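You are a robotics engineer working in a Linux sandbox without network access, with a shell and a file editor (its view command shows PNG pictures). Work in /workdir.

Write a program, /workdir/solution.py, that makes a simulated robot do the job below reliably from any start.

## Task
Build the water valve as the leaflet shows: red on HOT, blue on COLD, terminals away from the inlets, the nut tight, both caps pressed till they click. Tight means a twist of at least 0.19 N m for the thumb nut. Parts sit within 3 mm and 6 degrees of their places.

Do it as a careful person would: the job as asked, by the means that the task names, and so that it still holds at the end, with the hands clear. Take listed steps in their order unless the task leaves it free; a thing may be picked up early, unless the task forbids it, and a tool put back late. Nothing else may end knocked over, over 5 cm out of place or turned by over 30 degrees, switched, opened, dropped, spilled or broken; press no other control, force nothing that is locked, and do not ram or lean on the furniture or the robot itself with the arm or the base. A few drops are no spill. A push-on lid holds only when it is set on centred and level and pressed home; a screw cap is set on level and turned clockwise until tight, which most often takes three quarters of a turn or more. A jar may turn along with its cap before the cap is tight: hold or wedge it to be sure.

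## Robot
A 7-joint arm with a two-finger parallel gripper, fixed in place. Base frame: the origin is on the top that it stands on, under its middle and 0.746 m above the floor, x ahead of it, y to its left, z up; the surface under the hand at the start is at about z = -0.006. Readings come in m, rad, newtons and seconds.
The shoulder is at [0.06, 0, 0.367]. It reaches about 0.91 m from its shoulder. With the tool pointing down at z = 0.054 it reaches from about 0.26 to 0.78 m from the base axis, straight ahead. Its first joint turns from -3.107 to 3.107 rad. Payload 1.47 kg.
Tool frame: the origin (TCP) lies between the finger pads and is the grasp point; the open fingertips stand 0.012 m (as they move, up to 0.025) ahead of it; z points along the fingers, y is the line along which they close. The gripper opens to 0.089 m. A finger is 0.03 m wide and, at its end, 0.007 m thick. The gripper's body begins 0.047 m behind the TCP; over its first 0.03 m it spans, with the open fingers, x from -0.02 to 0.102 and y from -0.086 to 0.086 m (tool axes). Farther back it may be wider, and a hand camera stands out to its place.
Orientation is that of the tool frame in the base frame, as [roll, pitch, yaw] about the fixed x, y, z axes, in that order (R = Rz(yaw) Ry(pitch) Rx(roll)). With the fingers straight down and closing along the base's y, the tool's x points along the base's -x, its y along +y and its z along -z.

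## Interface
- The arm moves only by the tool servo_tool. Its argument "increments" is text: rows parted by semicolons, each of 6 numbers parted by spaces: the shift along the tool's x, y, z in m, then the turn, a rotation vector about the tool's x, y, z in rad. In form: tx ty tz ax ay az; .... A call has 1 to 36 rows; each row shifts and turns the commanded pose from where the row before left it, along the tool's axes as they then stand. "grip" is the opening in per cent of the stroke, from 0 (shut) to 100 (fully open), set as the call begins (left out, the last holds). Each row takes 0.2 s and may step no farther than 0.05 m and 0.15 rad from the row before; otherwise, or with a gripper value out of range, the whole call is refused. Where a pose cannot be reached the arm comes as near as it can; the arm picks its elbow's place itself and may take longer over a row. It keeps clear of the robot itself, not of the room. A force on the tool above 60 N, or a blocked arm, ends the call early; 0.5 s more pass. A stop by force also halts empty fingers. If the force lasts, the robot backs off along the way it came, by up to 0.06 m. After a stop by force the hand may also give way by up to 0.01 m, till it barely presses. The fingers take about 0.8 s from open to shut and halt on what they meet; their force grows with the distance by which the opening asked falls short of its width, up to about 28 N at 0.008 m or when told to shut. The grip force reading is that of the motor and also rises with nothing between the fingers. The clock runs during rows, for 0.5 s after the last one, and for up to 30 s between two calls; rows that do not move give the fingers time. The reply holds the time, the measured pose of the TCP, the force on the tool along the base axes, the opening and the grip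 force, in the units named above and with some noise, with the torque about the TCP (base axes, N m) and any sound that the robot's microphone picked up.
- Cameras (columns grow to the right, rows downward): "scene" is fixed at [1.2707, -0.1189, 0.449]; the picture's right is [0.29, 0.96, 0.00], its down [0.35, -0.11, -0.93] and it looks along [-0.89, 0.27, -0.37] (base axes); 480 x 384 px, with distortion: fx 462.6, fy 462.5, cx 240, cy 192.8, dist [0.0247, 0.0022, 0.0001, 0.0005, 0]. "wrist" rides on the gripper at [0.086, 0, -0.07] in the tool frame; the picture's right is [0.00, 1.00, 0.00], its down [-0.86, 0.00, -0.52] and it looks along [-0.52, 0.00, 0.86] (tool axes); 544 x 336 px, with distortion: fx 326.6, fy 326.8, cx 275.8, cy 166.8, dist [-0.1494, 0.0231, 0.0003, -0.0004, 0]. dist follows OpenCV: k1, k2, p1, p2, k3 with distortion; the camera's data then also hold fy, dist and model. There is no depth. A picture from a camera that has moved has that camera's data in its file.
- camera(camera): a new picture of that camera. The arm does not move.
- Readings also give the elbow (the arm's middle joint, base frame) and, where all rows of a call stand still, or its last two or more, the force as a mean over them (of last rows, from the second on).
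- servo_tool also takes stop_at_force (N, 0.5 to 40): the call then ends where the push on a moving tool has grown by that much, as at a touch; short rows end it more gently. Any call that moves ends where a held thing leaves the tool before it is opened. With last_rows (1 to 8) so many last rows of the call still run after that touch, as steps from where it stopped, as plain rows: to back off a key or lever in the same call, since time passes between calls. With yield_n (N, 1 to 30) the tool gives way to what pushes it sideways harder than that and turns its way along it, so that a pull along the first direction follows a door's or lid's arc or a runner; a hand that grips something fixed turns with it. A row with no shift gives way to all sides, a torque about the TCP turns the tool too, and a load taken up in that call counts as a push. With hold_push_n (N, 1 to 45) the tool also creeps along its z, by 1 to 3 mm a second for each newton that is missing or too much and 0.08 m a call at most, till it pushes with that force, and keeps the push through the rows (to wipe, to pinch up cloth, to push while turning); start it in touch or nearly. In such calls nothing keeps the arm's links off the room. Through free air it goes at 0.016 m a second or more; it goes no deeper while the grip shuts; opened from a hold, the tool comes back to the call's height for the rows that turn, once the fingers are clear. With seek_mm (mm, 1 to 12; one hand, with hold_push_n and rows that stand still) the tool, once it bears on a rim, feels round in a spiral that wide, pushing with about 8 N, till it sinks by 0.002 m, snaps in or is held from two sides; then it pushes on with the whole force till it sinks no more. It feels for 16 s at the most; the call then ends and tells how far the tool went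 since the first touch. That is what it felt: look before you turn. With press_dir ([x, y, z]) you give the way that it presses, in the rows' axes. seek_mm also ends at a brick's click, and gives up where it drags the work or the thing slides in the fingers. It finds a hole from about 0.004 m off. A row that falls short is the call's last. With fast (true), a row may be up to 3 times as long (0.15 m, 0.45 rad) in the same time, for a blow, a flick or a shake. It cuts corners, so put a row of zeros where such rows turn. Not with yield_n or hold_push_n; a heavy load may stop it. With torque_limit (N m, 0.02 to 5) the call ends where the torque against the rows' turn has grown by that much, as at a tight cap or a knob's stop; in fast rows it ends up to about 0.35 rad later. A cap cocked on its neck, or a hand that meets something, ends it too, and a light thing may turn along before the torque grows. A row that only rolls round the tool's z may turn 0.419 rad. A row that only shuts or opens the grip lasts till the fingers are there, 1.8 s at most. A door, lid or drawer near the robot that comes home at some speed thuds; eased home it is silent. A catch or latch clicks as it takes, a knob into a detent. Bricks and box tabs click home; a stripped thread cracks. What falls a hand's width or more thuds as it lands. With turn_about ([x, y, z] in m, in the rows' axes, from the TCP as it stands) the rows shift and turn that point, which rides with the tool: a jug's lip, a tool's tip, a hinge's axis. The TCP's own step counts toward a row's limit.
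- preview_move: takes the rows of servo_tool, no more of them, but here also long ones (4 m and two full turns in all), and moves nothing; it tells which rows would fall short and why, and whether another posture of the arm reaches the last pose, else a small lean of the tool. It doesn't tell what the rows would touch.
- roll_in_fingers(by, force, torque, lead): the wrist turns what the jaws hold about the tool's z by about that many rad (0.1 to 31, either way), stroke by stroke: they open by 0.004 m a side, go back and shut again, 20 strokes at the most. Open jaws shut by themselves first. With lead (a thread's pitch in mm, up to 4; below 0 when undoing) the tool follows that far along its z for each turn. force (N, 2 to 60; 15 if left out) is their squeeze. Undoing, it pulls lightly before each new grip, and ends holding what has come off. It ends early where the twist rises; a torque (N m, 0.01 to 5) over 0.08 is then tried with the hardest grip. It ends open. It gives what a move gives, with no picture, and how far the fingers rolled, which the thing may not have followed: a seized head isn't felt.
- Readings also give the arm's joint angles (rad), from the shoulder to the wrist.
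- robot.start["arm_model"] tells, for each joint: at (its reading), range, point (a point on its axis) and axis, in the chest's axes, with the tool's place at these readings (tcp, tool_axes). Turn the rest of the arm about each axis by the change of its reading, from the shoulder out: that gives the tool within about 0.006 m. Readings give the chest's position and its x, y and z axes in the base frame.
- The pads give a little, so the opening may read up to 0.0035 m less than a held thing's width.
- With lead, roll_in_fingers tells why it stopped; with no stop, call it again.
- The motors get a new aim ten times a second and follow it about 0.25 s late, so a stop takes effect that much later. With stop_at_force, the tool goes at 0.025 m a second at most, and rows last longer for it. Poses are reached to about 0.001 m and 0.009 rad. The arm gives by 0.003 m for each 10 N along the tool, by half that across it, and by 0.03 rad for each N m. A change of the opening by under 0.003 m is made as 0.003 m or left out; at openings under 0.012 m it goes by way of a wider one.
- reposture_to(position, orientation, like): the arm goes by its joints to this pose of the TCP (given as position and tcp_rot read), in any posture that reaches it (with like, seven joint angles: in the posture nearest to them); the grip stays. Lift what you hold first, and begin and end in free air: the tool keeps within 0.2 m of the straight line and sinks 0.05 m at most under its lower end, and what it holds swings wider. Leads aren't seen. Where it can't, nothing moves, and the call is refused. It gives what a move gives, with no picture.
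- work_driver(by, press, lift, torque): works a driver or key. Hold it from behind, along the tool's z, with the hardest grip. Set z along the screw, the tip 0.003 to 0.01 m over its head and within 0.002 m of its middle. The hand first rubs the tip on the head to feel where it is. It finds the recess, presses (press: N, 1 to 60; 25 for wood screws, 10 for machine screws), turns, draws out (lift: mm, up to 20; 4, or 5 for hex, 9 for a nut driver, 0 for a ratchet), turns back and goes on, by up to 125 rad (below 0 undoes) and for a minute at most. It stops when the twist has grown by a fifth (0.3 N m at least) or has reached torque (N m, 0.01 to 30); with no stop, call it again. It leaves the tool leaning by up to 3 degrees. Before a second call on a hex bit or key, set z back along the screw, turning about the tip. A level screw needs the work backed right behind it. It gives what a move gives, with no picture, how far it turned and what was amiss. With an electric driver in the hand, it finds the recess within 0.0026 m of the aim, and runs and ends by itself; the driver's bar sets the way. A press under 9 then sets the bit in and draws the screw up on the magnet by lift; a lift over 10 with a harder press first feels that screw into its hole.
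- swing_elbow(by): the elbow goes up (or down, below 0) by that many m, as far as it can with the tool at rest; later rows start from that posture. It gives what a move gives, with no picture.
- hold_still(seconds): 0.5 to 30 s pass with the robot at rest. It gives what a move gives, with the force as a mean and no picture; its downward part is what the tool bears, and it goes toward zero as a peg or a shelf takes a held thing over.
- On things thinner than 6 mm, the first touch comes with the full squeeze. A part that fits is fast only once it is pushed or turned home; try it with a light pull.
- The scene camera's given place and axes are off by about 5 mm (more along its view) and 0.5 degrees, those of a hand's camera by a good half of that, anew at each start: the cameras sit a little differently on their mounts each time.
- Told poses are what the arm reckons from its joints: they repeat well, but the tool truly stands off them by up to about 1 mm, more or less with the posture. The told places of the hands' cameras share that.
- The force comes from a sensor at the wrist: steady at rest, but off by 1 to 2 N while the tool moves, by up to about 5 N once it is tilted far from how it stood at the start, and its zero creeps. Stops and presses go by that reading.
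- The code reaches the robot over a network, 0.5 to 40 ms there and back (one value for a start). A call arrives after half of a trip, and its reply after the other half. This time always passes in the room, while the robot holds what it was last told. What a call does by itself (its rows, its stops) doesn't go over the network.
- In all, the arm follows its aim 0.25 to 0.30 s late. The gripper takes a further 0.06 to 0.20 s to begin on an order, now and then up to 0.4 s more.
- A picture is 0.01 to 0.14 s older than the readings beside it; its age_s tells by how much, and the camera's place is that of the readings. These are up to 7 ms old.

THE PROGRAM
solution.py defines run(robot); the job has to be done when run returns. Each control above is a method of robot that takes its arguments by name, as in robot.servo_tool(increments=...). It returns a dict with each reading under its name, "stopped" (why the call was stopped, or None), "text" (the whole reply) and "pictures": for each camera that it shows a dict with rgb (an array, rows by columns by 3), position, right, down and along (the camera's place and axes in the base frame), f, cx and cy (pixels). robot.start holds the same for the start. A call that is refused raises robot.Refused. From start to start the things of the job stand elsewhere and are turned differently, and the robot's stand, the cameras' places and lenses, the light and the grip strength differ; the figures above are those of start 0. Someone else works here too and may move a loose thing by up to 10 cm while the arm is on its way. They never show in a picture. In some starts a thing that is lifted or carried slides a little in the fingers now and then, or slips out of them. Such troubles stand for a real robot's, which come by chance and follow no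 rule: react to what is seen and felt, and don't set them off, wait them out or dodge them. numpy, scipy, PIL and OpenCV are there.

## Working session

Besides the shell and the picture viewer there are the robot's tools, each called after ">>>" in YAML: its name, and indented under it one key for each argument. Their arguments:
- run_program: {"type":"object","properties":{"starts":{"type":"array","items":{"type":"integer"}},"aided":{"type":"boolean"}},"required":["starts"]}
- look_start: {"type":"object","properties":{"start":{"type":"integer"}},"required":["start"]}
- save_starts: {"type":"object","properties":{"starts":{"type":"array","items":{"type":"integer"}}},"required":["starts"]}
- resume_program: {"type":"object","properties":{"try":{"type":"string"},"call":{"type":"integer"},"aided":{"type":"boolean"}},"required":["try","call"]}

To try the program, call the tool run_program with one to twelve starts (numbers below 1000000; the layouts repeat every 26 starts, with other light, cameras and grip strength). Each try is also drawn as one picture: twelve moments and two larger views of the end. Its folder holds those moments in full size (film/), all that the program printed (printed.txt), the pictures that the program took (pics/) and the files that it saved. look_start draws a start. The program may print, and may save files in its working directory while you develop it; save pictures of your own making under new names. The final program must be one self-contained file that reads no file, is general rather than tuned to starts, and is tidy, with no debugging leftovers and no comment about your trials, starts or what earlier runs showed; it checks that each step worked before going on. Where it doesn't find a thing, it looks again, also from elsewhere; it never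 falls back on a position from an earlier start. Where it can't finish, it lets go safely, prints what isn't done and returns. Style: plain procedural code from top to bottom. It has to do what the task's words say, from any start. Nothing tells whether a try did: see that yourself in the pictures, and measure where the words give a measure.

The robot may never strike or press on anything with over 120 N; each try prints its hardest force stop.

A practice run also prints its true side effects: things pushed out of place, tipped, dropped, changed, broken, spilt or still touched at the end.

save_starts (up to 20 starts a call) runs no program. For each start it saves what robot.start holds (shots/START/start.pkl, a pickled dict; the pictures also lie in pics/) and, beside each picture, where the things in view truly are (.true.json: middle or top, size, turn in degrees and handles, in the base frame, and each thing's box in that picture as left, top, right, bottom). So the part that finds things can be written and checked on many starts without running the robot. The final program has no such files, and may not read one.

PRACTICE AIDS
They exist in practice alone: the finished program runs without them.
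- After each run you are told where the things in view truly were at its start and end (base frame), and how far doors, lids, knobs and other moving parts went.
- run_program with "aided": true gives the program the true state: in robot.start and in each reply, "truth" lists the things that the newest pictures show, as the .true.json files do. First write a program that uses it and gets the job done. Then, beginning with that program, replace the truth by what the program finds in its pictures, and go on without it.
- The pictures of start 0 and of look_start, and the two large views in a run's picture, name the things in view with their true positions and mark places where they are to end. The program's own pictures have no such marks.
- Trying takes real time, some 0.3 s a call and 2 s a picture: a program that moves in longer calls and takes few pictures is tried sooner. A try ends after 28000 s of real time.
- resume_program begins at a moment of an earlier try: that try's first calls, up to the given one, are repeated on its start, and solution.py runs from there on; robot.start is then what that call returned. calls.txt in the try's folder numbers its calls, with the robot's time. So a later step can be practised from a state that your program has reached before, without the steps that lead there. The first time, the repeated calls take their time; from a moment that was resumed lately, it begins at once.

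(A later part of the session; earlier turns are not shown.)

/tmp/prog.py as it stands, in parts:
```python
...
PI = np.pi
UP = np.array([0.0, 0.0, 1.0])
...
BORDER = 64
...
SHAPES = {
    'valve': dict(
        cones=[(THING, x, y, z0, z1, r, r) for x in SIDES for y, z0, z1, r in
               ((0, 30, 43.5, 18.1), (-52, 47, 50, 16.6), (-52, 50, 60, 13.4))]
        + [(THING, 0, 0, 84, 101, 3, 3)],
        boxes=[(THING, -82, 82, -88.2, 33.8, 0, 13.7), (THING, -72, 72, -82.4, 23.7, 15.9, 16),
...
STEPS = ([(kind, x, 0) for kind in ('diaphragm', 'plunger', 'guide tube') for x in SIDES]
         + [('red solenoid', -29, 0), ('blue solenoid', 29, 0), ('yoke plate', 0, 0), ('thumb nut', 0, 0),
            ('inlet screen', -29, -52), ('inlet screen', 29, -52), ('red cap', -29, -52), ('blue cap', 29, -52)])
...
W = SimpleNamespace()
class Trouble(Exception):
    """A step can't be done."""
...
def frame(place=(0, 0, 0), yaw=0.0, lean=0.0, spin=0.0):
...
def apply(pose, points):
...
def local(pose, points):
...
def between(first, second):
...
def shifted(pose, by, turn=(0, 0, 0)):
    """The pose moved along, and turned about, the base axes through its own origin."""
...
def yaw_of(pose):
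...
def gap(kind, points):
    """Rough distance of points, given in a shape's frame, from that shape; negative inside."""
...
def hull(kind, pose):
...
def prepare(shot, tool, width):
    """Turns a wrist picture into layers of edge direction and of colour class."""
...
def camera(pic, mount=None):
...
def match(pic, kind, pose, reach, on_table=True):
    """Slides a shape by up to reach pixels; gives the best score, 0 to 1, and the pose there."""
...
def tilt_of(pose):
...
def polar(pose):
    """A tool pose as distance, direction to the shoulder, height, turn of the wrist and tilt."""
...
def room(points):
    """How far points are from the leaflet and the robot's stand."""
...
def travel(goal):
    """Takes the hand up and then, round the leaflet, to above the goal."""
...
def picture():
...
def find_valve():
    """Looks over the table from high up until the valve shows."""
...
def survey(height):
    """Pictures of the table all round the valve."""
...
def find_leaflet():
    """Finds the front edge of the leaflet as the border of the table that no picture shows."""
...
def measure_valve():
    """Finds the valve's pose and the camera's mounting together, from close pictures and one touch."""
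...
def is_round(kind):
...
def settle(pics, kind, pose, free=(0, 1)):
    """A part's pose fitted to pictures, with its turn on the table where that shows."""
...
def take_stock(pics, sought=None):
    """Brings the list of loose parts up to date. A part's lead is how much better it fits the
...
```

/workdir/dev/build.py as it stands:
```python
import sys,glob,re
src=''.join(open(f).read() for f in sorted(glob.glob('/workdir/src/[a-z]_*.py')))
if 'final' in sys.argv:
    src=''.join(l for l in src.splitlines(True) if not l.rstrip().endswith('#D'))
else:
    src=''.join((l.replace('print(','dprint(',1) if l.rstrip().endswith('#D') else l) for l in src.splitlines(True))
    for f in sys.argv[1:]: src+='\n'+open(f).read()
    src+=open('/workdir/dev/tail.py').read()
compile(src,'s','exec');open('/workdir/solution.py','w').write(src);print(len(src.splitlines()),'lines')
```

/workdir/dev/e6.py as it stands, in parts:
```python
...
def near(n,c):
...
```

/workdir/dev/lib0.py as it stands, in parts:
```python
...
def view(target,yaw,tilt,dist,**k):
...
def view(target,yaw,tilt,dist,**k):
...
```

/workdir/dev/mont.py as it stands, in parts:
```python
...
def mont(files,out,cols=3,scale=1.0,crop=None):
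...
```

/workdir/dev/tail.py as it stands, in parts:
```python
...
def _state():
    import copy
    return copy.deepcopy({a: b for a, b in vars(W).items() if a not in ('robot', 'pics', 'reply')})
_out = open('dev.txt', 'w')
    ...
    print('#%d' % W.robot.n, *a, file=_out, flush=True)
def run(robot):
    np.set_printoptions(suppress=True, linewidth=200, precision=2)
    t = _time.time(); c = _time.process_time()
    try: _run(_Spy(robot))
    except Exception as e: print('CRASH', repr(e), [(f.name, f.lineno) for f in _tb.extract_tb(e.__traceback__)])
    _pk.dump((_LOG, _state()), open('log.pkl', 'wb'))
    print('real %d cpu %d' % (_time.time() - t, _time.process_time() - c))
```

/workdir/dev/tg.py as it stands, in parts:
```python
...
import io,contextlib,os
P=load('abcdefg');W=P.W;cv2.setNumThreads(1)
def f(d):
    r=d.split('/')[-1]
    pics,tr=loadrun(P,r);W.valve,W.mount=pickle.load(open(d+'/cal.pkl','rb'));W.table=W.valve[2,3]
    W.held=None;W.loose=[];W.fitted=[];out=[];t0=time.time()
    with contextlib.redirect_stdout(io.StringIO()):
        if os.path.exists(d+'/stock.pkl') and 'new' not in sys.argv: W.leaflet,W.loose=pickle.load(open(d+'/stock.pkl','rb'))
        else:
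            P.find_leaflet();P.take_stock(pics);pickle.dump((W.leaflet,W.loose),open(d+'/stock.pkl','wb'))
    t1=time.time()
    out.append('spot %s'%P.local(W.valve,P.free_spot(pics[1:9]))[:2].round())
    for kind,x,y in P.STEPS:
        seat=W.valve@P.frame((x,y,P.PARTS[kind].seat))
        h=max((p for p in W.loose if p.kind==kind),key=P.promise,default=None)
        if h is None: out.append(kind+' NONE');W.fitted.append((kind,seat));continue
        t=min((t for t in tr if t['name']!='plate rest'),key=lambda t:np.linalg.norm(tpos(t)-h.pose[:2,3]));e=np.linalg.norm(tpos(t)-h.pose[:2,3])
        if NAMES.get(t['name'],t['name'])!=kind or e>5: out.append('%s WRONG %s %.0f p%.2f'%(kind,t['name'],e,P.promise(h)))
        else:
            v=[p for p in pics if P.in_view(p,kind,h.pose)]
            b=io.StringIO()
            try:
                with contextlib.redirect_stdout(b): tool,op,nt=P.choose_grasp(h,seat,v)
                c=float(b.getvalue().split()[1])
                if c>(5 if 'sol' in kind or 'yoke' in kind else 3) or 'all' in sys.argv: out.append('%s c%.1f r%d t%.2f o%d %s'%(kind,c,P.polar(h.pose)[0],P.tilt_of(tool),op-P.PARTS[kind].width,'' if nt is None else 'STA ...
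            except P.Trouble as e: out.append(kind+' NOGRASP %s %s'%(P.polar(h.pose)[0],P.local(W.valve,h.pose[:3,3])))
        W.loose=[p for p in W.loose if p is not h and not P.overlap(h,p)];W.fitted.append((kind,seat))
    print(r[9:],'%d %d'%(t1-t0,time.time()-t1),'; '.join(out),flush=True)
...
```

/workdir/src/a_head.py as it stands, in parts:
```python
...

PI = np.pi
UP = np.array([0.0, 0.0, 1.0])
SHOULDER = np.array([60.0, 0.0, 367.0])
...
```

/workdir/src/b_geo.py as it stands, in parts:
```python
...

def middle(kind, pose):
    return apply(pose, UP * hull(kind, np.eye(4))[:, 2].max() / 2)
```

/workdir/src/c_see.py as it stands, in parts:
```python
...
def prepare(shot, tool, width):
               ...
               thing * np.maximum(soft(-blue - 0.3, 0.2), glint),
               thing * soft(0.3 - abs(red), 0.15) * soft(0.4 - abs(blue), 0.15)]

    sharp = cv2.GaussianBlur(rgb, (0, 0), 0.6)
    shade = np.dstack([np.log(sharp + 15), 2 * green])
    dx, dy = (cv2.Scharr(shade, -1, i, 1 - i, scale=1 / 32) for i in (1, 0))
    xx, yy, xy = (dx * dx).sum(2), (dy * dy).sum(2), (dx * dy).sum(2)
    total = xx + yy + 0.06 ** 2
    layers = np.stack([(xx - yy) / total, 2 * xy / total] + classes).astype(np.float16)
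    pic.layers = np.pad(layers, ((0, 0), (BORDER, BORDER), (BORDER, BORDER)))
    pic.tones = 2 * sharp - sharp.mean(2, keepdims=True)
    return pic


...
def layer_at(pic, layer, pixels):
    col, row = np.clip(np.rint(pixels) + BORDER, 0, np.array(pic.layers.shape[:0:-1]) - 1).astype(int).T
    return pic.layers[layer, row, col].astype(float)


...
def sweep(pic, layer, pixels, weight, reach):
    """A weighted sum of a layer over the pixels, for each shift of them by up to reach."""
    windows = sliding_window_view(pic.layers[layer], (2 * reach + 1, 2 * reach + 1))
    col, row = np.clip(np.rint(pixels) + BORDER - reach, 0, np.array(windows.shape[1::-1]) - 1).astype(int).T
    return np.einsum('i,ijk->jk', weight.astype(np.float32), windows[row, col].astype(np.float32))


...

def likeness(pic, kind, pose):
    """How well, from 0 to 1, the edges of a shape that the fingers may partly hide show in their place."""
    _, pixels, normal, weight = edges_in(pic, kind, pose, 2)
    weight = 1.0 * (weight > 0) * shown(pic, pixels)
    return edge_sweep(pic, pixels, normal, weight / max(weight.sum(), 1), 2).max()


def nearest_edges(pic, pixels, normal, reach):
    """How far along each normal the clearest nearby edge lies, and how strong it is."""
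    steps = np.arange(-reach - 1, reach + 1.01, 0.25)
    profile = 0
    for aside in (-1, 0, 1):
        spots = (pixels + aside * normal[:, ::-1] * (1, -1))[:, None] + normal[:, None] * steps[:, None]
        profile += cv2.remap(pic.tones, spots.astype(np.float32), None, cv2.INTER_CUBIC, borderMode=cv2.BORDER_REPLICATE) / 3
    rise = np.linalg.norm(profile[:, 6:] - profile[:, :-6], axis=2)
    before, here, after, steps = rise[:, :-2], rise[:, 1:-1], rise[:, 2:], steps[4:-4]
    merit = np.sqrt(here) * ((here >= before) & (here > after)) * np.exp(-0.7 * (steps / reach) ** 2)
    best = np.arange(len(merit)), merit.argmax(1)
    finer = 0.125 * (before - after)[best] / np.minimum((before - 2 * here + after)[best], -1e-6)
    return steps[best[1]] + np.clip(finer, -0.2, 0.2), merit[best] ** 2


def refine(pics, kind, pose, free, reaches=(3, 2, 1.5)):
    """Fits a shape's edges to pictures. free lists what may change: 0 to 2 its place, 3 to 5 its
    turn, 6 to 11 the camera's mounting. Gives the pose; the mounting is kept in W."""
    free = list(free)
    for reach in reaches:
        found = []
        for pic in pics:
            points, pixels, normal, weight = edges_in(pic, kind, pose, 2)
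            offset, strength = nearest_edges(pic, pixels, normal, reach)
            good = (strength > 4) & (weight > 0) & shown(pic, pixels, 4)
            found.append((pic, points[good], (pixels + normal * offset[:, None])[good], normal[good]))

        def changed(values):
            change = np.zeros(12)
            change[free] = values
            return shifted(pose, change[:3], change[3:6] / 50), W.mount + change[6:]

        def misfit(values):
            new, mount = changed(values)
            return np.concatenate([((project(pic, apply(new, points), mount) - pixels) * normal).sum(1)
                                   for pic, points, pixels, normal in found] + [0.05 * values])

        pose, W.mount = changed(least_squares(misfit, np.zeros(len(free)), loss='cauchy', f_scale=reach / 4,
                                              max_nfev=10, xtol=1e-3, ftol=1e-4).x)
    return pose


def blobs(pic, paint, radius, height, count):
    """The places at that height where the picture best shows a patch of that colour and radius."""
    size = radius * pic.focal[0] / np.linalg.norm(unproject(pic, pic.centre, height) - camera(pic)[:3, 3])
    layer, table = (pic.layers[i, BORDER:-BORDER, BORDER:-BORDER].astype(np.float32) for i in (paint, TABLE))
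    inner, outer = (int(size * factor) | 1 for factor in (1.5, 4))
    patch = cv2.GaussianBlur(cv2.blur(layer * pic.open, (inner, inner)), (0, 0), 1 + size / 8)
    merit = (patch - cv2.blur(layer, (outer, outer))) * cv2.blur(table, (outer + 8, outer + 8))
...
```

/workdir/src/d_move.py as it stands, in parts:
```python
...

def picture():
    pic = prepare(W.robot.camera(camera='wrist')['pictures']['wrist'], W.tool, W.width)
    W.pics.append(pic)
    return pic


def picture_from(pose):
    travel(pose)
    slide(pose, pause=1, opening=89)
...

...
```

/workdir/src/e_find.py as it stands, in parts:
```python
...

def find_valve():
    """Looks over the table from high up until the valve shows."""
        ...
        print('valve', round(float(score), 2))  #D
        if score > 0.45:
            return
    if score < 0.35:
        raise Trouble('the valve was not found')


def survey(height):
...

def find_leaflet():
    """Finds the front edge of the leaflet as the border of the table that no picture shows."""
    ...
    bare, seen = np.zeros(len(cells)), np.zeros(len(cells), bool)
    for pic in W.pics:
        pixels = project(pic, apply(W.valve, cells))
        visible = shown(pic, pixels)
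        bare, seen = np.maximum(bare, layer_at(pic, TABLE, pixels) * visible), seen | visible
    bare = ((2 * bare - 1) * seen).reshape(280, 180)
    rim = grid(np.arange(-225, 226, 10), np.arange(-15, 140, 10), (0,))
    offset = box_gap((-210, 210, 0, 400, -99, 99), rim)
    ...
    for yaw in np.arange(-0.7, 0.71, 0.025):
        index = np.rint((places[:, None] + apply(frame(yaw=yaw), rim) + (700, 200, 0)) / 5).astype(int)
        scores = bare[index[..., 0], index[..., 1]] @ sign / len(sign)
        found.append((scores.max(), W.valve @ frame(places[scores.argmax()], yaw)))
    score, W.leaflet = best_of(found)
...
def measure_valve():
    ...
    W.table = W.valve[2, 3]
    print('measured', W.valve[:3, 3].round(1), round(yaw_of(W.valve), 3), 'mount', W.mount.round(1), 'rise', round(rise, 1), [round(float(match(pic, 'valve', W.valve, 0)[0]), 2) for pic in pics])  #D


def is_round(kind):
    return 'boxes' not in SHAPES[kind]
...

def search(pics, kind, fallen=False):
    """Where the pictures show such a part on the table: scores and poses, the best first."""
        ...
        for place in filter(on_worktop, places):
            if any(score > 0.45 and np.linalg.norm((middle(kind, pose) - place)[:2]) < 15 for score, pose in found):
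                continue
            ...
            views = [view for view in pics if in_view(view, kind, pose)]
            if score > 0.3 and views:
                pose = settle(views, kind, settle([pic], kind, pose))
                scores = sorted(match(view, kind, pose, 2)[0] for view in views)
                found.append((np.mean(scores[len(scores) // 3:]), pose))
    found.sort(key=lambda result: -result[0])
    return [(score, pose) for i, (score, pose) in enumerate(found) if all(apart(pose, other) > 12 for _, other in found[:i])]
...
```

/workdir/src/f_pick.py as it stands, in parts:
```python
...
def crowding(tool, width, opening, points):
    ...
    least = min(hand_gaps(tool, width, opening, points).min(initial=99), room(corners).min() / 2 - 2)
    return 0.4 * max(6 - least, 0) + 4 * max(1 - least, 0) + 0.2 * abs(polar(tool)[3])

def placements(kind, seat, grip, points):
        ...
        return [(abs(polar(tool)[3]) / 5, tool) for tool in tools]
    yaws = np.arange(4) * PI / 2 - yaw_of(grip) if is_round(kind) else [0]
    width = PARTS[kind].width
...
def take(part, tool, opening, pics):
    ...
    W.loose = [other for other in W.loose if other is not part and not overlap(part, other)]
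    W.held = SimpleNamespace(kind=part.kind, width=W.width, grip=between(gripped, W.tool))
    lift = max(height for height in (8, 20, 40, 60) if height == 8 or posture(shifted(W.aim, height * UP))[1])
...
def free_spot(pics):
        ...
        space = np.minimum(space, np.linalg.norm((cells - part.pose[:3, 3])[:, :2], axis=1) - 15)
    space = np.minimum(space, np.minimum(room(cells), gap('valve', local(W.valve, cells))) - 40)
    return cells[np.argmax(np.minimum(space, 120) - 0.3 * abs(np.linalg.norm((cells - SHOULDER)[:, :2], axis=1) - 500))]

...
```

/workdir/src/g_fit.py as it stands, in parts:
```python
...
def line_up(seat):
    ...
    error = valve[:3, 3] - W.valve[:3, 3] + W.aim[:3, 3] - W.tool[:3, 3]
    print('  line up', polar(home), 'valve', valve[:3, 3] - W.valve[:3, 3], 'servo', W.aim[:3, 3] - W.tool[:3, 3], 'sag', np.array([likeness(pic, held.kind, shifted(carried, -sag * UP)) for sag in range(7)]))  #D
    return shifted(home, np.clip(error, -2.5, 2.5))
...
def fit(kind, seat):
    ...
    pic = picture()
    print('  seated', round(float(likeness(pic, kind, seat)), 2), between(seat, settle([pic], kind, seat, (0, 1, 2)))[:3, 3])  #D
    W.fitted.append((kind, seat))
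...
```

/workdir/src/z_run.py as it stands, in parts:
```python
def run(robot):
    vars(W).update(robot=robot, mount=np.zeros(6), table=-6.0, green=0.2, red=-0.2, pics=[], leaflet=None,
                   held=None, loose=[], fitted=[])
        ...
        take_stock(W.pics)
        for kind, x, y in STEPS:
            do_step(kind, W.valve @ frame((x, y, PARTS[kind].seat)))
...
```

>>> run_program:
  starts: [0,4,6,9]
  aided: true

```text
start 0: the program did not end by itself; ended at 137 s after 91 calls; force stops 0; side effects: none; picture: runs/014_start0/film.png
truly, at the start (base frame, m): valve diaphragm middle [0.486, 0.316, 0.003], turned 51.0 degrees; valve plunger middle [0.576, 0.085, 0.01], turned 16.0 degrees; guide tube middle [0.335, 0.028, 0.022], turned -30.0 degrees; red solenoid middle [0.383, 0.289, 0.007], turned 160.0 degrees; inlet screen middle [0.147, 0.229, 0.005], turned 169.0 degrees; valve diaphragm middle [0.189, 0.295, 0.003], turned -28.0 degrees; valve plunger middle [0.281, 0.072, 0.01], turned -88.0 degrees; guide tube middle [0.328, 0.154, 0.022], turned 80.0 degrees; blue solenoid middle [0.424, 0.019, 0.007], turned -159.0 degrees; inlet screen middle [0.483, 0.058, 0.005], turned -36.0 degrees; yoke plate middle [0.627, 0.247, 0.008], turned -17.0 degrees; red dust cap middle [0.593, 0.034, 0.007], turned -166.0 degrees; blue dust cap middle [0.783, 0.169, 0.007], turned -88.0 degrees; thumb nut middle [0.64, 0.167, 0.003], turned 118.0 degrees; leaflet middle [0.481, 0.479, 0.127], turned 10.0 degrees; plunger holder middle [0.287, 0.252, 0.01], turned 0.0 degrees
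truly, at the end (base frame, m): valve diaphragm middle [0.289, 0.273, 0.003], turned 167.0 degrees; valve plunger middle [0.576, 0.085, 0.01], turned 16.0 degrees; guide tube middle [0.335, 0.028, 0.022], turned -30.0 degrees; red solenoid middle [0.383, 0.289, 0.007], turned 160.0 degrees; valve diaphragm middle [0.189, 0.295, 0.003], turned -28.0 degrees; valve plunger middle [0.281, 0.072, 0.01], turned -88.0 degrees; guide tube middle [0.328, 0.154, 0.022], turned 80.0 degrees; blue solenoid middle [0.424, 0.019, 0.007], turned -159.0 degrees; inlet screen middle [0.483, 0.058, 0.005], turned -36.0 degrees; yoke plate middle [0.627, 0.247, 0.008], turned -17.0 degrees; red dust cap middle [0.593, 0.034, 0.007], turned -166.0 degrees; blue dust cap middle [0.783, 0.169, 0.007], turned -88.0 degrees; thumb nut middle [0.64, 0.167, 0.003], turned 118.0 degrees; plunger holder middle [0.287, 0.251, 0.01], turned 0.0 degrees; plate rest middle [0.627, 0.247, 0.0], turned -17.0 degrees; leaflet middle [0.481, 0.479, 0.127], turned 10.0 degrees
diaphragm: it slipped out of the fingers; trying again

start 4: the program did not end by itself; ended at 194 s after 118 calls; force stops 0; side effects: valve diaphragm cold is still touched; picture: runs/014_start4/film.png
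truly, at the start (base frame, m): valve diaphragm middle [0.378, 0.227, 0.001], turned -110.0 degrees; valve plunger middle [0.196, 0.027, 0.008], turned 70.0 degrees; guide tube middle [0.448, -0.028, 0.02], turned 46.0 degrees; red solenoid middle [0.739, 0.13, 0.005], turned -67.0 degrees; inlet screen middle [0.337, 0.091, 0.004], turned 136.0 degrees; valve diaphragm middle [0.377, 0.148, 0.001], turned 95.0 degrees; valve plunger middle [0.628, 0.088, 0.008], turned -81.0 degrees; guide tube middle [0.549, 0.251, 0.02], turned 163.0 degrees; blue solenoid middle [0.824, 0.188, 0.005], turned 13.0 degrees; inlet screen middle [0.47, 0.202, 0.004], turned -163.0 degrees; yoke plate middle [0.711, 0.203, 0.006], turned -16.0 degrees; red dust cap middle [0.87, 0.025, 0.005], turned -8.0 degrees; blue dust cap middle [0.591, -0.042, 0.005], turned -72.0 degrees; thumb nut middle [0.716, -0.036, 0.001], turned 164.0 degrees; plunger holder middle [0.302, 0.181, -0.001], turned 5.0 degrees
truly, at the end (base frame, m): valve diaphragm middle [0.462, 0.146, 0.037], turned -145.0 degrees; valve plunger middle [0.196, 0.027, 0.008], turned 70.0 degrees; guide tube middle [0.448, -0.028, 0.02], turned 46.0 degrees; red solenoid middle [0.739, 0.13, 0.005], turned -67.0 degrees; inlet screen middle [0.337, 0.091, 0.004], turned 136.0 degrees; valve diaphragm middle [0.519, 0.15, 0.038], turned 79.0 degrees; valve plunger middle [0.628, 0.088, 0.008], turned -81.0 degrees; guide tube middle [0.549, 0.251, 0.02], turned 163.0 degrees; blue solenoid middle [0.824, 0.188, 0.005], turned 13.0 degrees; inlet screen middle [0.47, 0.202, 0.004], turned -163.0 degrees; yoke plate middle [0.711, 0.203, 0.006], turned -16.0 degrees; red dust cap middle [0.87, 0.025, 0.005], turned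 -8.0 degrees; blue dust cap middle [0.591, -0.042, 0.005], turned -72.0 degrees; thumb nut middle [0.716, -0.036, 0.001], turned 164.0 degrees; plate rest middle [0.711, 0.203, -0.002], turned -16.0 degrees; plunger holder middle [0.302, 0.181, -0.001], turned 5.0 degrees

start 6: the program did not end by itself; ended at 344 s after 226 calls; force stops 0; side effects: none; picture: runs/014_start6/film.png
truly, at the start (base frame, m): valve diaphragm middle [0.361, 0.129, 0.005], turned 13.0 degrees; valve plunger middle [0.293, -0.019, 0.012], turned -113.0 degrees; guide tube middle [0.255, -0.043, 0.024], turned 108.0 degrees; red solenoid middle [0.545, -0.12, 0.009], turned -65.0 degrees; inlet screen middle [0.478, -0.038, 0.008], turned -35.0 degrees; valve diaphragm middle [0.321, -0.187, 0.005], turned 162.0 degrees; valve plunger middle [0.333, 0.194, 0.012], turned 91.0 degrees; guide tube middle [0.402, -0.253, 0.024], turned -81.0 degrees; blue solenoid middle [0.482, -0.435, 0.009], turned 168.0 degrees; inlet screen middle [0.249, 0.113, 0.008], turned 70.0 degrees; yoke plate middle [0.617, -0.223, 0.01], turned -73.0 degrees; red dust cap middle [0.68, -0.194, 0.009], turned 139.0 degrees; blue dust cap middle [0.596, -0.3, 0.009], turned 39.0 degrees; thumb nut middle [0.474, -0.269, 0.005], turned -116.0 degrees; leaflet middle [0.582, 0.079, 0.129], turned -54.0 degrees; plunger holder middle [0.348, 0.055, 0.003], turned -51.0 degrees
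truly, at the end (base frame, m): valve diaphragm middle [0.446, -0.141, 0.041], turned -118.0 degrees; valve plunger middle [0.446, -0.142, 0.051], turned -163.0 degrees; guide tube middle [0.255, -0.043, 0.024], turned 108.0 degrees; red solenoid middle [0.545, -0.12, 0.009], turned -65.0 degrees; inlet screen middle [0.478, -0.038, 0.008], turned -35.0 degrees; valve diaphragm middle [0.41, -0.096, 0.041], turned 151.0 degrees; valve plunger middle [0.41, -0.096, 0.051], turned -1.0 degrees; guide tube middle [0.402, -0.253, 0.024], turned -81.0 degrees; blue solenoid middle [0.482, -0.435, 0.009], turned 168.0 degrees; inlet screen middle [0.249, 0.113, 0.008], turned 70.0 degrees; yoke plate middle [0.617, -0.223, 0.01], turned -73.0 degrees; red dust cap middle [0.68, -0.194, 0.009], turned 139.0 degrees; blue dust cap middle [0.596, -0.3, 0.009], turned 39.0 degrees; thumb nut middle [0.474, -0.269, 0.005], turned -116.0 degrees; plunger holder middle [0.348, 0.055, 0.003], turned -51.0 degrees; leaflet middle [0.582, 0.079, 0.129], turned -54.0 degrees
diaphragm: it is no longer where it was seen; trying again

start 9: the program did not end by itself; ended at 74 s after 59 calls; force stops 0; side effects: none; picture: runs/014_start9/film.png
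truly, at the start (base frame, m): valve diaphragm middle [0.29, -0.025, 0.008], turned 49.0 degrees; valve plunger middle [0.439, 0.134, 0.016], turned 28.0 degrees; guide tube middle [0.57, -0.117, 0.027], turned 170.0 degrees; red solenoid middle [0.681, -0.335, 0.013], turned 11.0 degrees; inlet screen middle [0.237, 0.201, 0.011], turned 0.0 degrees; valve diaphragm middle [0.224, 0.014, 0.008], turned 122.0 degrees; valve plunger middle [0.253, 0.12, 0.016], turned -150.0 degrees; guide tube middle [0.302, 0.236, 0.027], turned 124.0 degrees; blue solenoid middle [0.556, -0.302, 0.013], turned 130.0 degrees; inlet screen middle [0.479, 0.063, 0.011], turned -40.0 degrees; yoke plate middle [0.67, -0.096, 0.013], turned -40.0 degrees; red dust cap middle [0.311, -0.206, 0.013], turned -140.0 degrees; blue dust cap middle [0.63, -0.193, 0.013], turned -126.0 degrees; thumb nut middle [0.311, -0.098, 0.008], turned 141.0 degrees
truly, at the end (base frame, m): valve diaphragm middle [0.29, -0.025, 0.008], turned 49.0 degrees; valve plunger middle [0.439, 0.134, 0.016], turned 28.0 degrees; guide tube middle [0.57, -0.117, 0.027], turned 170.0 degrees; red solenoid middle [0.681, -0.335, 0.013], turned 11.0 degrees; valve diaphragm middle [0.224, 0.014, 0.008], turned 122.0 degrees; blue solenoid middle [0.556, -0.302, 0.013], turned 130.0 degrees; inlet screen middle [0.479, 0.063, 0.011], turned -40.0 degrees; yoke plate middle [0.67, -0.096, 0.013], turned -40.0 degrees; red dust cap middle [0.311, -0.206, 0.013], turned -140.0 degrees; blue dust cap middle [0.63, -0.193, 0.013], turned -126.0 degrees; thumb nut middle [0.311, -0.098, 0.008], turned 141.0 degrees; plunger holder middle [0.343, 0.14, 0.016], turned -41.0 degrees; plate rest middle [0.67, -0.096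, 0.006], turned -40.0 degrees; leaflet middle [0.62, 0.206, 0.132], turned -48.0 degrees
```

```bash
cd /workdir; free -m; cat /sys/fs/cgroup/memory.max /sys/fs/cgroup/memory.events /sys/fs/cgroup/memory.peak 2>/dev/null; dmesg 2>/dev/null | tail -5; ps aux --sort=-rss | head -6 | cut -c1-150; for d in runs/014*; do echo $d; ls $d | tr '\n' ' '; cat $d/dev.txt | cut -c1-260; tail -2 $d/calls.txt | cut -c1-200; done; cat /tmp/tg.txt
```

```text
               total        used        free      shared  buff/cache   available
Mem:            3984        1108        2916          13         167        2876
Swap:              0           0           0
USER       PID %CPU %MEM    VSZ   RSS TTY      STAT START   TIME COMMAND
root         1  0.5  0.3  65264 13084 ?        S<Ll 02:24   0:24 /process_api --firecracker-init --addr 0.0.0.0:2024 --max-ws-buffer-size 32768 --bloc
runs/014_start0
calls.txt dev.txt film film.png pics printed.txt solution.py #4 valve 0.62
#28 leaflet 0.79 [ 25. 180.] 0.18
#59 measured [472.2 204.6  -5.7] 0.005 mount [-0.4  0.7 -4.6 -4.   1.8  0.4] rise 5.4 [0.53, 0.67, 0.6, 0.68, 0.59, 0.69, 0.72, 0.6, 0.49]
#59 leaflet 0.8 [ 35. 185.] 0.18
#68 locate diaphragm [485. 316.] 0.76 [(array([485.1, 315.3,  -5.7]), np.float64(1.0), 0.87, 0.35), (array([487.1, 314.5,  11.3]), np.float64(-1.0), 0.46, -0.41)]
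#68 grasp 0.5 polar [524.41   3.78  28.31   0.06   0.  ] grip [ 5.   0.  33.3] yaw -2.44 (26.2, None) 65
#74   there 0.85
#77   there 0.82
#79   held [ 4.75  0.07 32.79] [ 4.69  0.06 33.38] [ 4.58  0.17 33.38] [-0. -0.] 12.7
#82 SETBACK it slipped out of the fingers
90 136.6 s servo_tool
91 136.6 s camera
runs/014_start4
calls.txt dev.txt film film.png pics printed.txt solution.py #4 valve 0.58
#28 leaflet 0.78 [  0. 165.] 0.1
#59 measured [490.6 147.4  -7.6] 0.079 mount [-2.6  2.4 -5.4  2.1  1.  -1. ] rise 6.3 [0.57, 0.67, 0.66, 0.7, 0.59, 0.68, 0.75, 0.65, 0.55]
#59 leaflet 0.77 [ -5. 165.] 0.1
#68 locate diaphragm [378. 227.] 0.76 [(array([378.2, 226.8,  -7.6]), np.float64(1.0), 0.83, 0.31), (array([377.2, 229.9,   9.4]), np.float64(-1.0), 0.42, -0.41)]
#68 grasp 0.5 polar [385.76   3.76  25.09   0.08   0.  ] grip [ 5.   0.  33.3] yaw -2.44 (26.2, None) 711
#74   there 0.89
#77   there 0.86
#79   held [ 5.34  0.37 32.9 ] [ 5.4   0.62 32.19] [ 5.33  0.1  32.19] [-0. -0.] 13.0
#84   line up [422.01   3.49  60.59  -0.27  -0.  ] valve [0.18 0.17 0.49] servo [ 0.02 -0.16  0.09] sag [ 0.19  0.11  0.12  0.03  0.02 -0.01  0.02]
#86   in [-0.21  0.25  0.52] [-0.1, 0.2, -0.1] None
#90   seated 0.54 [ 0.23  0.51 -0.21]
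#99 locate diaphragm [377. 148.] 0.81 [(array([377.1, 148.5,  -7.6]), np.float64(1.0), 0.83, 0.32), (array([378.5, 147.2,   9.4]), np.float64(-1.0), 0.44, -0.39)]
#99 grasp 0.7 polar [355.07   3.58  25.55  -0.09   0.  ] grip [-5.  -0.  33.3] yaw -2.79 (26.2, None) 619
#105   there 0.87
#108   there 0.82
#110   held [-5.37 -0.06 32.64] [-5.37 -0.1  32.11] [-5.54 -0.02 32.11] [-0. -0.] 12.2
#115   line up [488.7    3.45  60.51  -0.23  -0.  ] valve [0.29 0.11 0.52] servo [ 0.27  0.32 -0.19] sag [ 0.66  0.71  0.74  0.43  0.35  0.1  -0.1 ]
#117   in [0.27 0.05 7.17] [0.0, 0.9, -0.4] None
117 184.9 s servo_tool
118 194.3 s servo_tool
runs/014_start6
calls.txt dev.txt film film.png pics printed.txt solution.py #4 valve 0.6
#28 leaflet 0.93 [-60. 150.] -0.05
#59 measured [ 428.7 -118.6   -3.8] -0.891 mount [-0.4 -0.   1.8 -3.1 -4.   2.3] rise -2.1 [0.53, 0.69, 0.61, 0.7, 0.57, 0.68, 0.61, 0.56, 0.48]
#59 leaflet 0.91 [-60. 150.] -0.05
#68 locate diaphragm [ 321. -187.] 0.79 [(array([ 321.8, -187.9,   -3.8]), np.float64(1.0), 0.85, 0.36), (array([ 322.8, -190.6,   13.2]), np.float64(-1.0), 0.44, -0.41)]
#68 grasp 0.5 polar [317.54   2.52  31.39  -0.08   0.  ] grip [ 5.  -0.  33.3] yaw 2.44 (26.2, None) 0
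#74   there 0.84
#77   there 0.76
#79   held [ 4.82  0.16 32.91] [ 4.65 -0.03 33.7 ] [ 4.68 -0.2  33.7 ] [-0. -0.] 12.7
#84   line up [359.44   2.88  65.89  -0.63  -0.  ] valve [-0.62 -0.39  0.27] servo [-0.06 -0.47  0.49] sag [-0.02 -0.06 -0.04 -0.02 -0.04 -0.02  0.06]
#86   in [0.03 0.24 0.36] [0.2, 0.2, -0.1] None
#90   seated 0.47 [ 2.01 -0.79  4.03]
#99 locate diaphragm [363. 129.] 0.73 [(array([361.6, 128.5,  -3.8]), np.float64(1.0), 0.83, 0.36), (array([362.1, 132.6,  13.2]), np.float64(-1.0), 0.38, -0.45)]
#99 grasp 0.9 polar [327.93   3.54  29.92   0.99   0.  ] grip [-0.  -0.  33.3] yaw -1.75 (26.2, None) 215
#105   there 0.05
#105 SETBACK it is no longer where it was seen
#115 locate diaphragm [362. 129.] 0.83 []
#125 locate diaphragm [325. 166.] 0.82 [(array([324.7, 165.6,  -3.8]), np.float64(1.0), 0.82, 0.38), (array([325.6, 170.5,  13.2]), np.float64(-1.0), 0.39, -0.43)]
#125 grasp 0.8 polar [316.25   3.71  29.86   0.65   0.  ] grip [-5.  -0.  33.3] yaw -1.92 (26.2, None) 131
#131   there 0.68
#134   there 0.53
#136   held [-4.98  0.15 33.04] [-5.15 -0.27 33.55] [-5.77 -0.1  33.55] [-0. -0.] 12.7
#141   line up [416.82   2.78  65.74  -0.53   0.  ] valve [-0.13  0.25  0.12] servo [-0.07 -0.62  0.34] sag [ 0.37  0.36  0.39  0.27  0.1   0.01 -0.05]
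#143   in [-0.22 -0.22  6.89] [0.4, 0.4, 0.1] None
#144   seek [-1.42  1.28 -0.51] [0.8, 0.4, 0.5] stopped in row 3: it sank and bears again, or is held from two sides; the commanded pose is now the measured one None
#148   seated 0.79 [-1.69 -0.58 -1.62]
#157 locate plunger [334. 194.] 0.75 [(array([334. , 193.3,  -3.8]), np.float64(1.0), 0.8, 0.8)]
#157 grasp 0.1 polar [335.36   3.76  37.82   0.08   0.  ] grip [-0.    0.   41.14] yaw -2.44 (21, None) 53
#163   there 0.68
#166   there 0.73
#168   held [-0.2  -0.04 40.42] [-0.17 -0.37 40.35] [-0.03  0.38 40.35] [-0. -0.] 8.0
#173   line up [363.7    2.87  75.55  -0.62   0.  ] valve [-0.29 -0.31  0.43] servo [ 0.05 -0.42 -0.25] sag [0.63 0.54 0.15 0.17 0.21 0.1  0.08]
#175   in [0.18 0.06 0.17] [0.3, 0.4, 0.2] None
#179   seated 0.32 [ -6.89   0.14 -11.16]
#187 locate plunger [294. -19.] 0.75 [(array([293. , -19.4,  -3.8]), np.float64(1.0), 0.67, 0.4), (array([300.8, -20.6,   0.2]), np.float64(0.0), 0.27, -0.4)]
#187 grasp 0.1 polar [234.01   3.06  37.66   0.08   0.  ] grip [ 0.   -0.   41.14] yaw 3.14 (21, None) 646
#192   there 0.64
#195   there 0.68
#197   held [-0.32 -0.17 40.58] [-0.45 -0.11 40.56] [-0.84 -0.67 40.56] [-0. -0.] 8.0
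#202   line up [412.14   2.79  75.76  -0.54  -0.  ] valve [ 0.01 -0.11  0.18] servo [-0.45  0.06  0.16] sag [0.84 0.85 0.16 0.21 0.32 0.28 0.18]
#204   in [ 0.3  -0.31 -0.4 ] [0.3, 0.2, 0.4] None
#208   seated 0.54 [-2.68 -0.66 -5.78]
#217 locate guide tube [256. -43.] 0.8 [(array([255.9, -43.2,  -3.8]), np.float64(1.0), 0.77, 0.37), (array([265.8, -45.7,  13.5]), np.float64(-0.2), 0.34, -0.43)]
#217 grasp 7.5 polar [205.05   2.93  53.6    0.04   0.15] grip [ 4.78 -0.   56.44] yaw 2.97 (26.2, np.float64(0.15)) 553
#223   there 0.66
225 344.1 s servo_tool
226 344.2 s camera
runs/014_start9
calls.txt dev.txt film film.png pics printed.txt solution.py #4 valve 0.61
#28 leaflet 0.84 [-30. 190.] -0.12
#59 measured [452.1 -17.3  -0.3] -0.712 mount [ 1.5  0.7 -0.1 -2.9  2.6  2. ] rise 0.2 [0.57, 0.72, 0.58, 0.72, 0.58, 0.67, 0.54, 0.58, 0.48]
#59 leaflet 0.86 [-30. 190.] -0.12
58 68.7 s servo_tool
59 73.6 s servo_tool
19 59 90 spot [ 143. -258.]; red solenoid c8.0 r757 t-0.30 o13 STAGE
18 64 105 spot [ -48. -293.]; plunger c8.4 r132 t0.30 o13 STAGE; guide tube c8.8 r105 t0.45 o13 STAGE
24 79 28 spot [  11. -260.]; red solenoid c8.0 r713 t-0.15 o13 STAGE; blue solenoid c8.4 r799 t-0.45 o13 STAGE
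25 78 31 spot [ 103. -251.]; red solenoid c7.5 r720 t-0.15 o13 STAGE; inlet screen c8.0 r132 t0.30 o13 STAGE
104 111 24 spot [-373.  295.]; inlet screen WRONG inlet screen 7 p0.56; blue cap c7.5 r742 t-0.15 o13 STAGE
105 95 24 spot [  76. -255.]; inlet screen c7.6 r190 t0.15 o13 STAGE; blue cap c7.5 r734 t-0.15 o13 STAGE
107 39 22 spot [275. 275.]; plunger WRONG valve plunger 104 p0.49; blue solenoid c8.4 r210 t0.00 o13 STAGE; thumb nut c8.8 r136 t0.30 o12 STAGE; inlet screen WRONG inlet screen 6 p0.64
106 54 35 spot [ 171. -263.]; red cap c8.4 r785 t-0.45 o13 STAGE
108 0 30 spot [  15. -290.]; plunger WRONG blue solenoid 337 p0.51; blue solenoid c10.1 r786 t-0.75 o13 STAGE; red cap c8.8 r812 t-0.60 o13 STAGE
```

```bash
cd /sys/fs/cgroup/memory; for d in . process_api process_api/*/; do echo $d $(cat $d/memory.limit_in_bytes $d/memory.max_usage_in_bytes $d/memory.usage_in_bytes $d/memory.failcnt) $(grep oom_kill' ' $d/memory.oom_control); done; cat /tmp/tg.txt | tail -n +10
```

```text
. 9223372036854771712 4027404288 965316608 0 oom_kill 0
process_api 9223372036854771712 4027404288 957394944 0 oom_kill 0
process_api/78a8e57b9ccae8839b12dbbeb59de10a/ 9223372036854771712 1070710784 906866688 0 oom_kill 0
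process_api/b0e9241993bc39b8f199bb82ffa36ef0/ 9223372036854771712 105287680 27803648 0 oom_kill 0
```

```bash
cd /workdir/dev; pkill -f tg.py; cat /tmp/tg.txt | tail -n +16; ls ../runs/014_start6/pics/*wrist.png | sed -n '20,46p' | xargs -n1 basename | tr '\n' ' '; python3 - <<'E'
import glob
from mont import mont
f=sorted(glob.glob('/workdir/runs/014_start6/pics/*wrist.png'))
mont([f[i] for i in (21,22,23,24,25,33,34,35,36,37,40,41,42,43,44)],'/tmp/m.png',5,1.25,(156,96,396,336))
E
```

```text
115 51 39 spot [ 132. -255.]; guide tube c7.5 r191 t0.15 o13 STAGE; red solenoid c8.0 r744 t-0.30 o13 STAGE; red cap c7.5 r743 t-0.15 o13 STAGE
116 62 35 spot [ 139. -259.]; red solenoid c9.0 r530 t0.00 o13 STAGE; yoke plate WRONG guide tube 312 p0.48; inlet screen WRONG inlet screen 8 p0.45; red cap c8.8 r808 t-0.45 o13 STAGE; blue cap c8.4 r805 t-0.45 o13 STAGE
076_wrist.png 082_wrist.png 089_wrist.png 093_wrist.png 095_wrist.png 101_wrist.png 108_wrist.png 112_wrist.png 118_wrist.png 125_wrist.png 131_wrist.png 136_wrist.png 142_wrist.png 148_wrist.png 155_wrist.png 158_wrist.png 160_wrist.png 166_wrist.png 174_wrist.png 178_wrist.png 184_wrist.png 191_wrist.png 194_wrist.png 196_wrist.png 201_wrist.png 208_wrist.png 212_wrist.png 
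```

View /tmp/m.png

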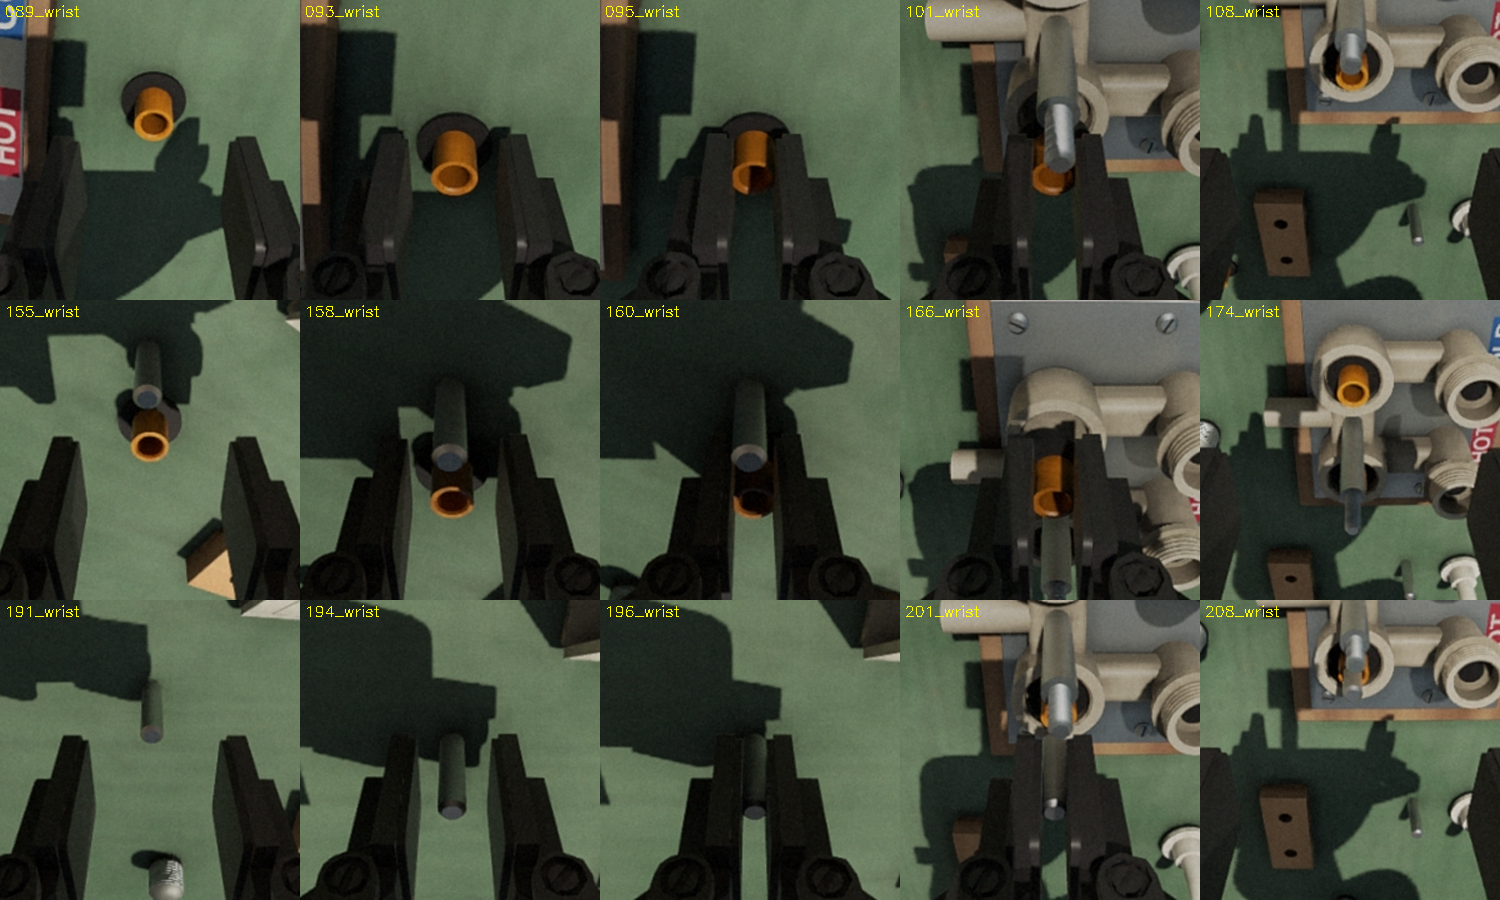

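```bash
cd /workdir/src; cat > ../dev/ed.py <<'E'
def edit(name,*pairs):
    import glob
    f=glob.glob('/workdir/src/'+name+'_*.py')[0] if len(name)==1 else name
    s=open(f).read()
    for p in pairs:
        if len(p)==2:
            a,b=p;assert s.count(a)==1,(f,s.count(a),a);s=s.replace(a,b)
        else:
            a,z,b=p;i=s.index(a);j=s.index(z,i+1) if z else len(s);s=s[:i]+b+s[j:]
    open(f,'w').write(s)
E
cd ../dev; python3 - <<'E'
from ed import edit
edit('/workdir/dev/tail.py',("('robot', 'pics', 'reply')","('robot', 'pics', 'reply', 'overview')"))
edit('c',('''    layers = np.stack([(xx - yy) / total, 2 * xy / total] + classes).astype(np.float16)''','''    layers = np.rint(100 * np.stack([(xx - yy) / total, 2 * xy / total] + classes)).astype(np.int8)'''),
("pic.tones = 2 * sharp - sharp.mean(2, keepdims=True)","pic.tones = (32 * sharp - 16 * sharp.mean(2, keepdims=True)).astype(np.int16)"),
("return pic.layers[layer, row, col].astype(float)","return pic.layers[layer, row, col] / 100"),
("weight.astype(np.float32), windows","np.float32(weight / 100), windows"),
("borderMode=cv2.BORDER_REPLICATE) / 3","borderMode=cv2.BORDER_REPLICATE) / 48"),
("BORDER:-BORDER].astype(np.float32) for i","BORDER:-BORDER] / np.float32(100) for i"),
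("weight / max(weight.sum(), 1), 2).max()","weight / max(weight.sum(), 1), reach).max()"),
("def likeness(pic, kind, pose):","def likeness(pic, kind, pose, reach=2):"))
edit('d',('def picture():','def picture_from','''def picture():
    return prepare(W.robot.camera(camera='wrist')['pictures']['wrist'], W.tool, W.width)


'''))
edit('e',('def find_leaflet():','def find_leaflet(pics):'),('    for pic in W.pics:\n','    for pic in pics:\n'),
("    bare = ((2 * bare - 1) * seen).reshape(280, 180)\n","    windows = sliding_window_view(np.float32((2 * bare - 1) * seen).reshape(280, 180), (121, 70))\n"),
('''        index = np.rint((places[:, None] + apply(frame(yaw=yaw), rim) + (700, 200, 0)) / 5).astype(int)
        scores = bare[index[..., 0], index[..., 1]] @ sign / len(sign)
''','''        index = np.rint((places[0] + apply(frame(yaw=yaw), rim) - cells[0]) / 5).astype(int)
        scores = np.tensordot(np.float32(sign), windows[index[:, 0], index[:, 1]], 1) / len(sign)
'''),
('''        if score > 0.45:
            return
    if score < 0.35:
        raise Trouble('the valve was not found')
''','''        if score > 0.45:
            break
    if score < 0.35:
        raise Trouble('the valve was not found')
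    return pic
'''),
(''' for pic in pics])  #D

''',''' for pic in pics])  #D
    return pics

'''),
('''            if score > 0.3 and views:
                pose = settle(views, kind, settle([pic], kind, pose))
                scores = sorted(match(view, kind, pose, 2)[0] for view in views)
                found.append((np.mean(scores[len(scores) // 3:]), pose))
''','''            views = sorted(views, key=lambda view: np.linalg.norm(view.told[:3, 3] - pose[:3, 3]))[:5]
            if score > 0.3 and views and agreement(views, kind, pose, 5) > 0.3:
                pose = settle(views, kind, pose)
                found.append((agreement(views, kind, pose, 2), pose))
'''),
("if any(score > 0.45 and np.linalg.norm((middle(kind, pose) - place)[:2]) < 15 for score, pose in found):","if sum(score for score, pose in found if np.linalg.norm((middle(kind, pose) - place)[:2]) < 15) > 0.6:"),
('def search(pics','''def agreement(pics, kind, pose, reach):
    """A part's mean score, leaving out the pictures that show it worst."""
    scores = sorted(match(pic, kind, pose, reach)[0] for pic in pics)
    return np.mean(scores[len(scores) // 3:])


def search(pics'''))
edit('b',("    return apply(pose, UP * hull(kind, np.eye(4))[:, 2].max() / 2)","    return apply(pose, UP * height_of(kind) / 2)"),
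('def middle(kind','''def height_of(kind):
    return max([cone[4] for cone in SHAPES[kind].get('cones', ())] + [box[6] for box in SHAPES[kind].get('boxes', ())])


def middle(kind'''))
edit('z',('        find_valve()','        for kind, x, y in STEPS','''        look_round()
'''),(' pics=[],',''),('def run(robot):','''def look_round():
    """Finds the valve, the leaflet and the loose parts."""
    first = find_valve()
    W.overview = survey(335) + [first]
    find_leaflet(W.overview)
    pics = W.overview + measure_valve()
    find_leaflet(pics)
    travel(W.aim)
    take_stock(pics)


def run(robot):'''))
edit('f',("yaws = np.arange(4) * PI / 2 - yaw_of(grip) if","yaws = np.array([0.35, -0.35, PI / 2, -PI / 2, PI - 0.35, PI + 0.35]) - yaw_of(grip) if"),
("    space = np.minimum(space, np.minimum(room(cells), gap('valve', local(W.valve, cells))) - 40)\n","    near = local(W.valve, cells)\n    space = np.min([space, room(cells) - 40, gap('valve', near) - 40, 60 - near[:, 1]], axis=0)\n"),
("grip=between(gripped, W.tool))","grip=between(centred if is_round(part.kind) else gripped, W.tool))"),
("0.2 * abs(polar(tool)[3])","(0.2 + abs(tilt_of(tool))) * abs(polar(tool)[3])"))
edit('g',("likeness(pic, held.kind, shifted(carried, -sag * UP))","likeness(pic, held.kind, shifted(carried, -sag * UP), 1)"),("for sag in range(7)","for sag in range(-1, 7)"),
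("round(float(likeness(pic, kind, seat)), 2), between(seat, settle([pic], kind, seat, (0, 1, 2)))[:3, 3])","np.array([likeness(pic, kind, shifted(seat, up * UP), 1) for up in range(-2, 9)]))"))
edit('a',("PI = np.pi\n","cv2.setNumThreads(1)\n\nPI = np.pi\n"))
E
python3 build.py; sed -i 's/P.find_leaflet()/P.find_leaflet(pics)/' tg.py /tmp/mem.py; python3 /tmp/mem.py | cut -c1-150 | head -24; env | grep -i thread; python3 -c "
import threadpoolctl" 
```

```text
1205 lines
(97, 97)
(212, 212) 18
leaflet 0.78 [-10. 165.] 0.1
(213, 212)
(215, 215)
         12710749 function calls (12618545 primitive calls) in 20.674 seconds

   Ordered by: cumulative time
   List reduced from 324 to 22 due to restriction <22>

   ncalls  tottime  percall  cumtime  percall filename:lineno(function)
        1    0.004    0.004   20.674   20.674 /tmp/prog.py:776(take_stock)
       10    0.017    0.002   20.423    2.042 /tmp/prog.py:753(search)
     5272    0.647    0.000   12.433    0.002 /tmp/prog.py:346(match)
146088/59796    0.037    0.000    9.828    0.000 {built-in method builtins.max}
      573    0.001    0.000    9.609    0.017 /tmp/prog.py:616(best_of)
     4044    0.028    0.000    9.599    0.002 /tmp/prog.py:762(<genexpr>)
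     7360    0.168    0.000    7.534    0.001 /tmp/prog.py:324(edges_in)
     7360    1.470    0.000    6.549    0.001 /tmp/prog.py:171(outline)
      173    0.002    0.000    5.216    0.030 /tmp/prog.py:732(settle)
      173    0.049    0.000    5.214    0.030 /tmp/prog.py:395(refine)
    69872    1.322    0.000    3.257    0.000 /tmp/prog.py:285(project)
24032/20430    0.050    0.000    3.168    0.000 {built-in method builtins.sorted}
      433    0.003    0.000    2.924    0.007 /tmp/prog.py:747(agreement)Traceback (most recent call last):
  File "<string>", line 2, in <module>
    import threadpoolctl
ModuleNotFoundError: No module named 'threadpoolctl'
```

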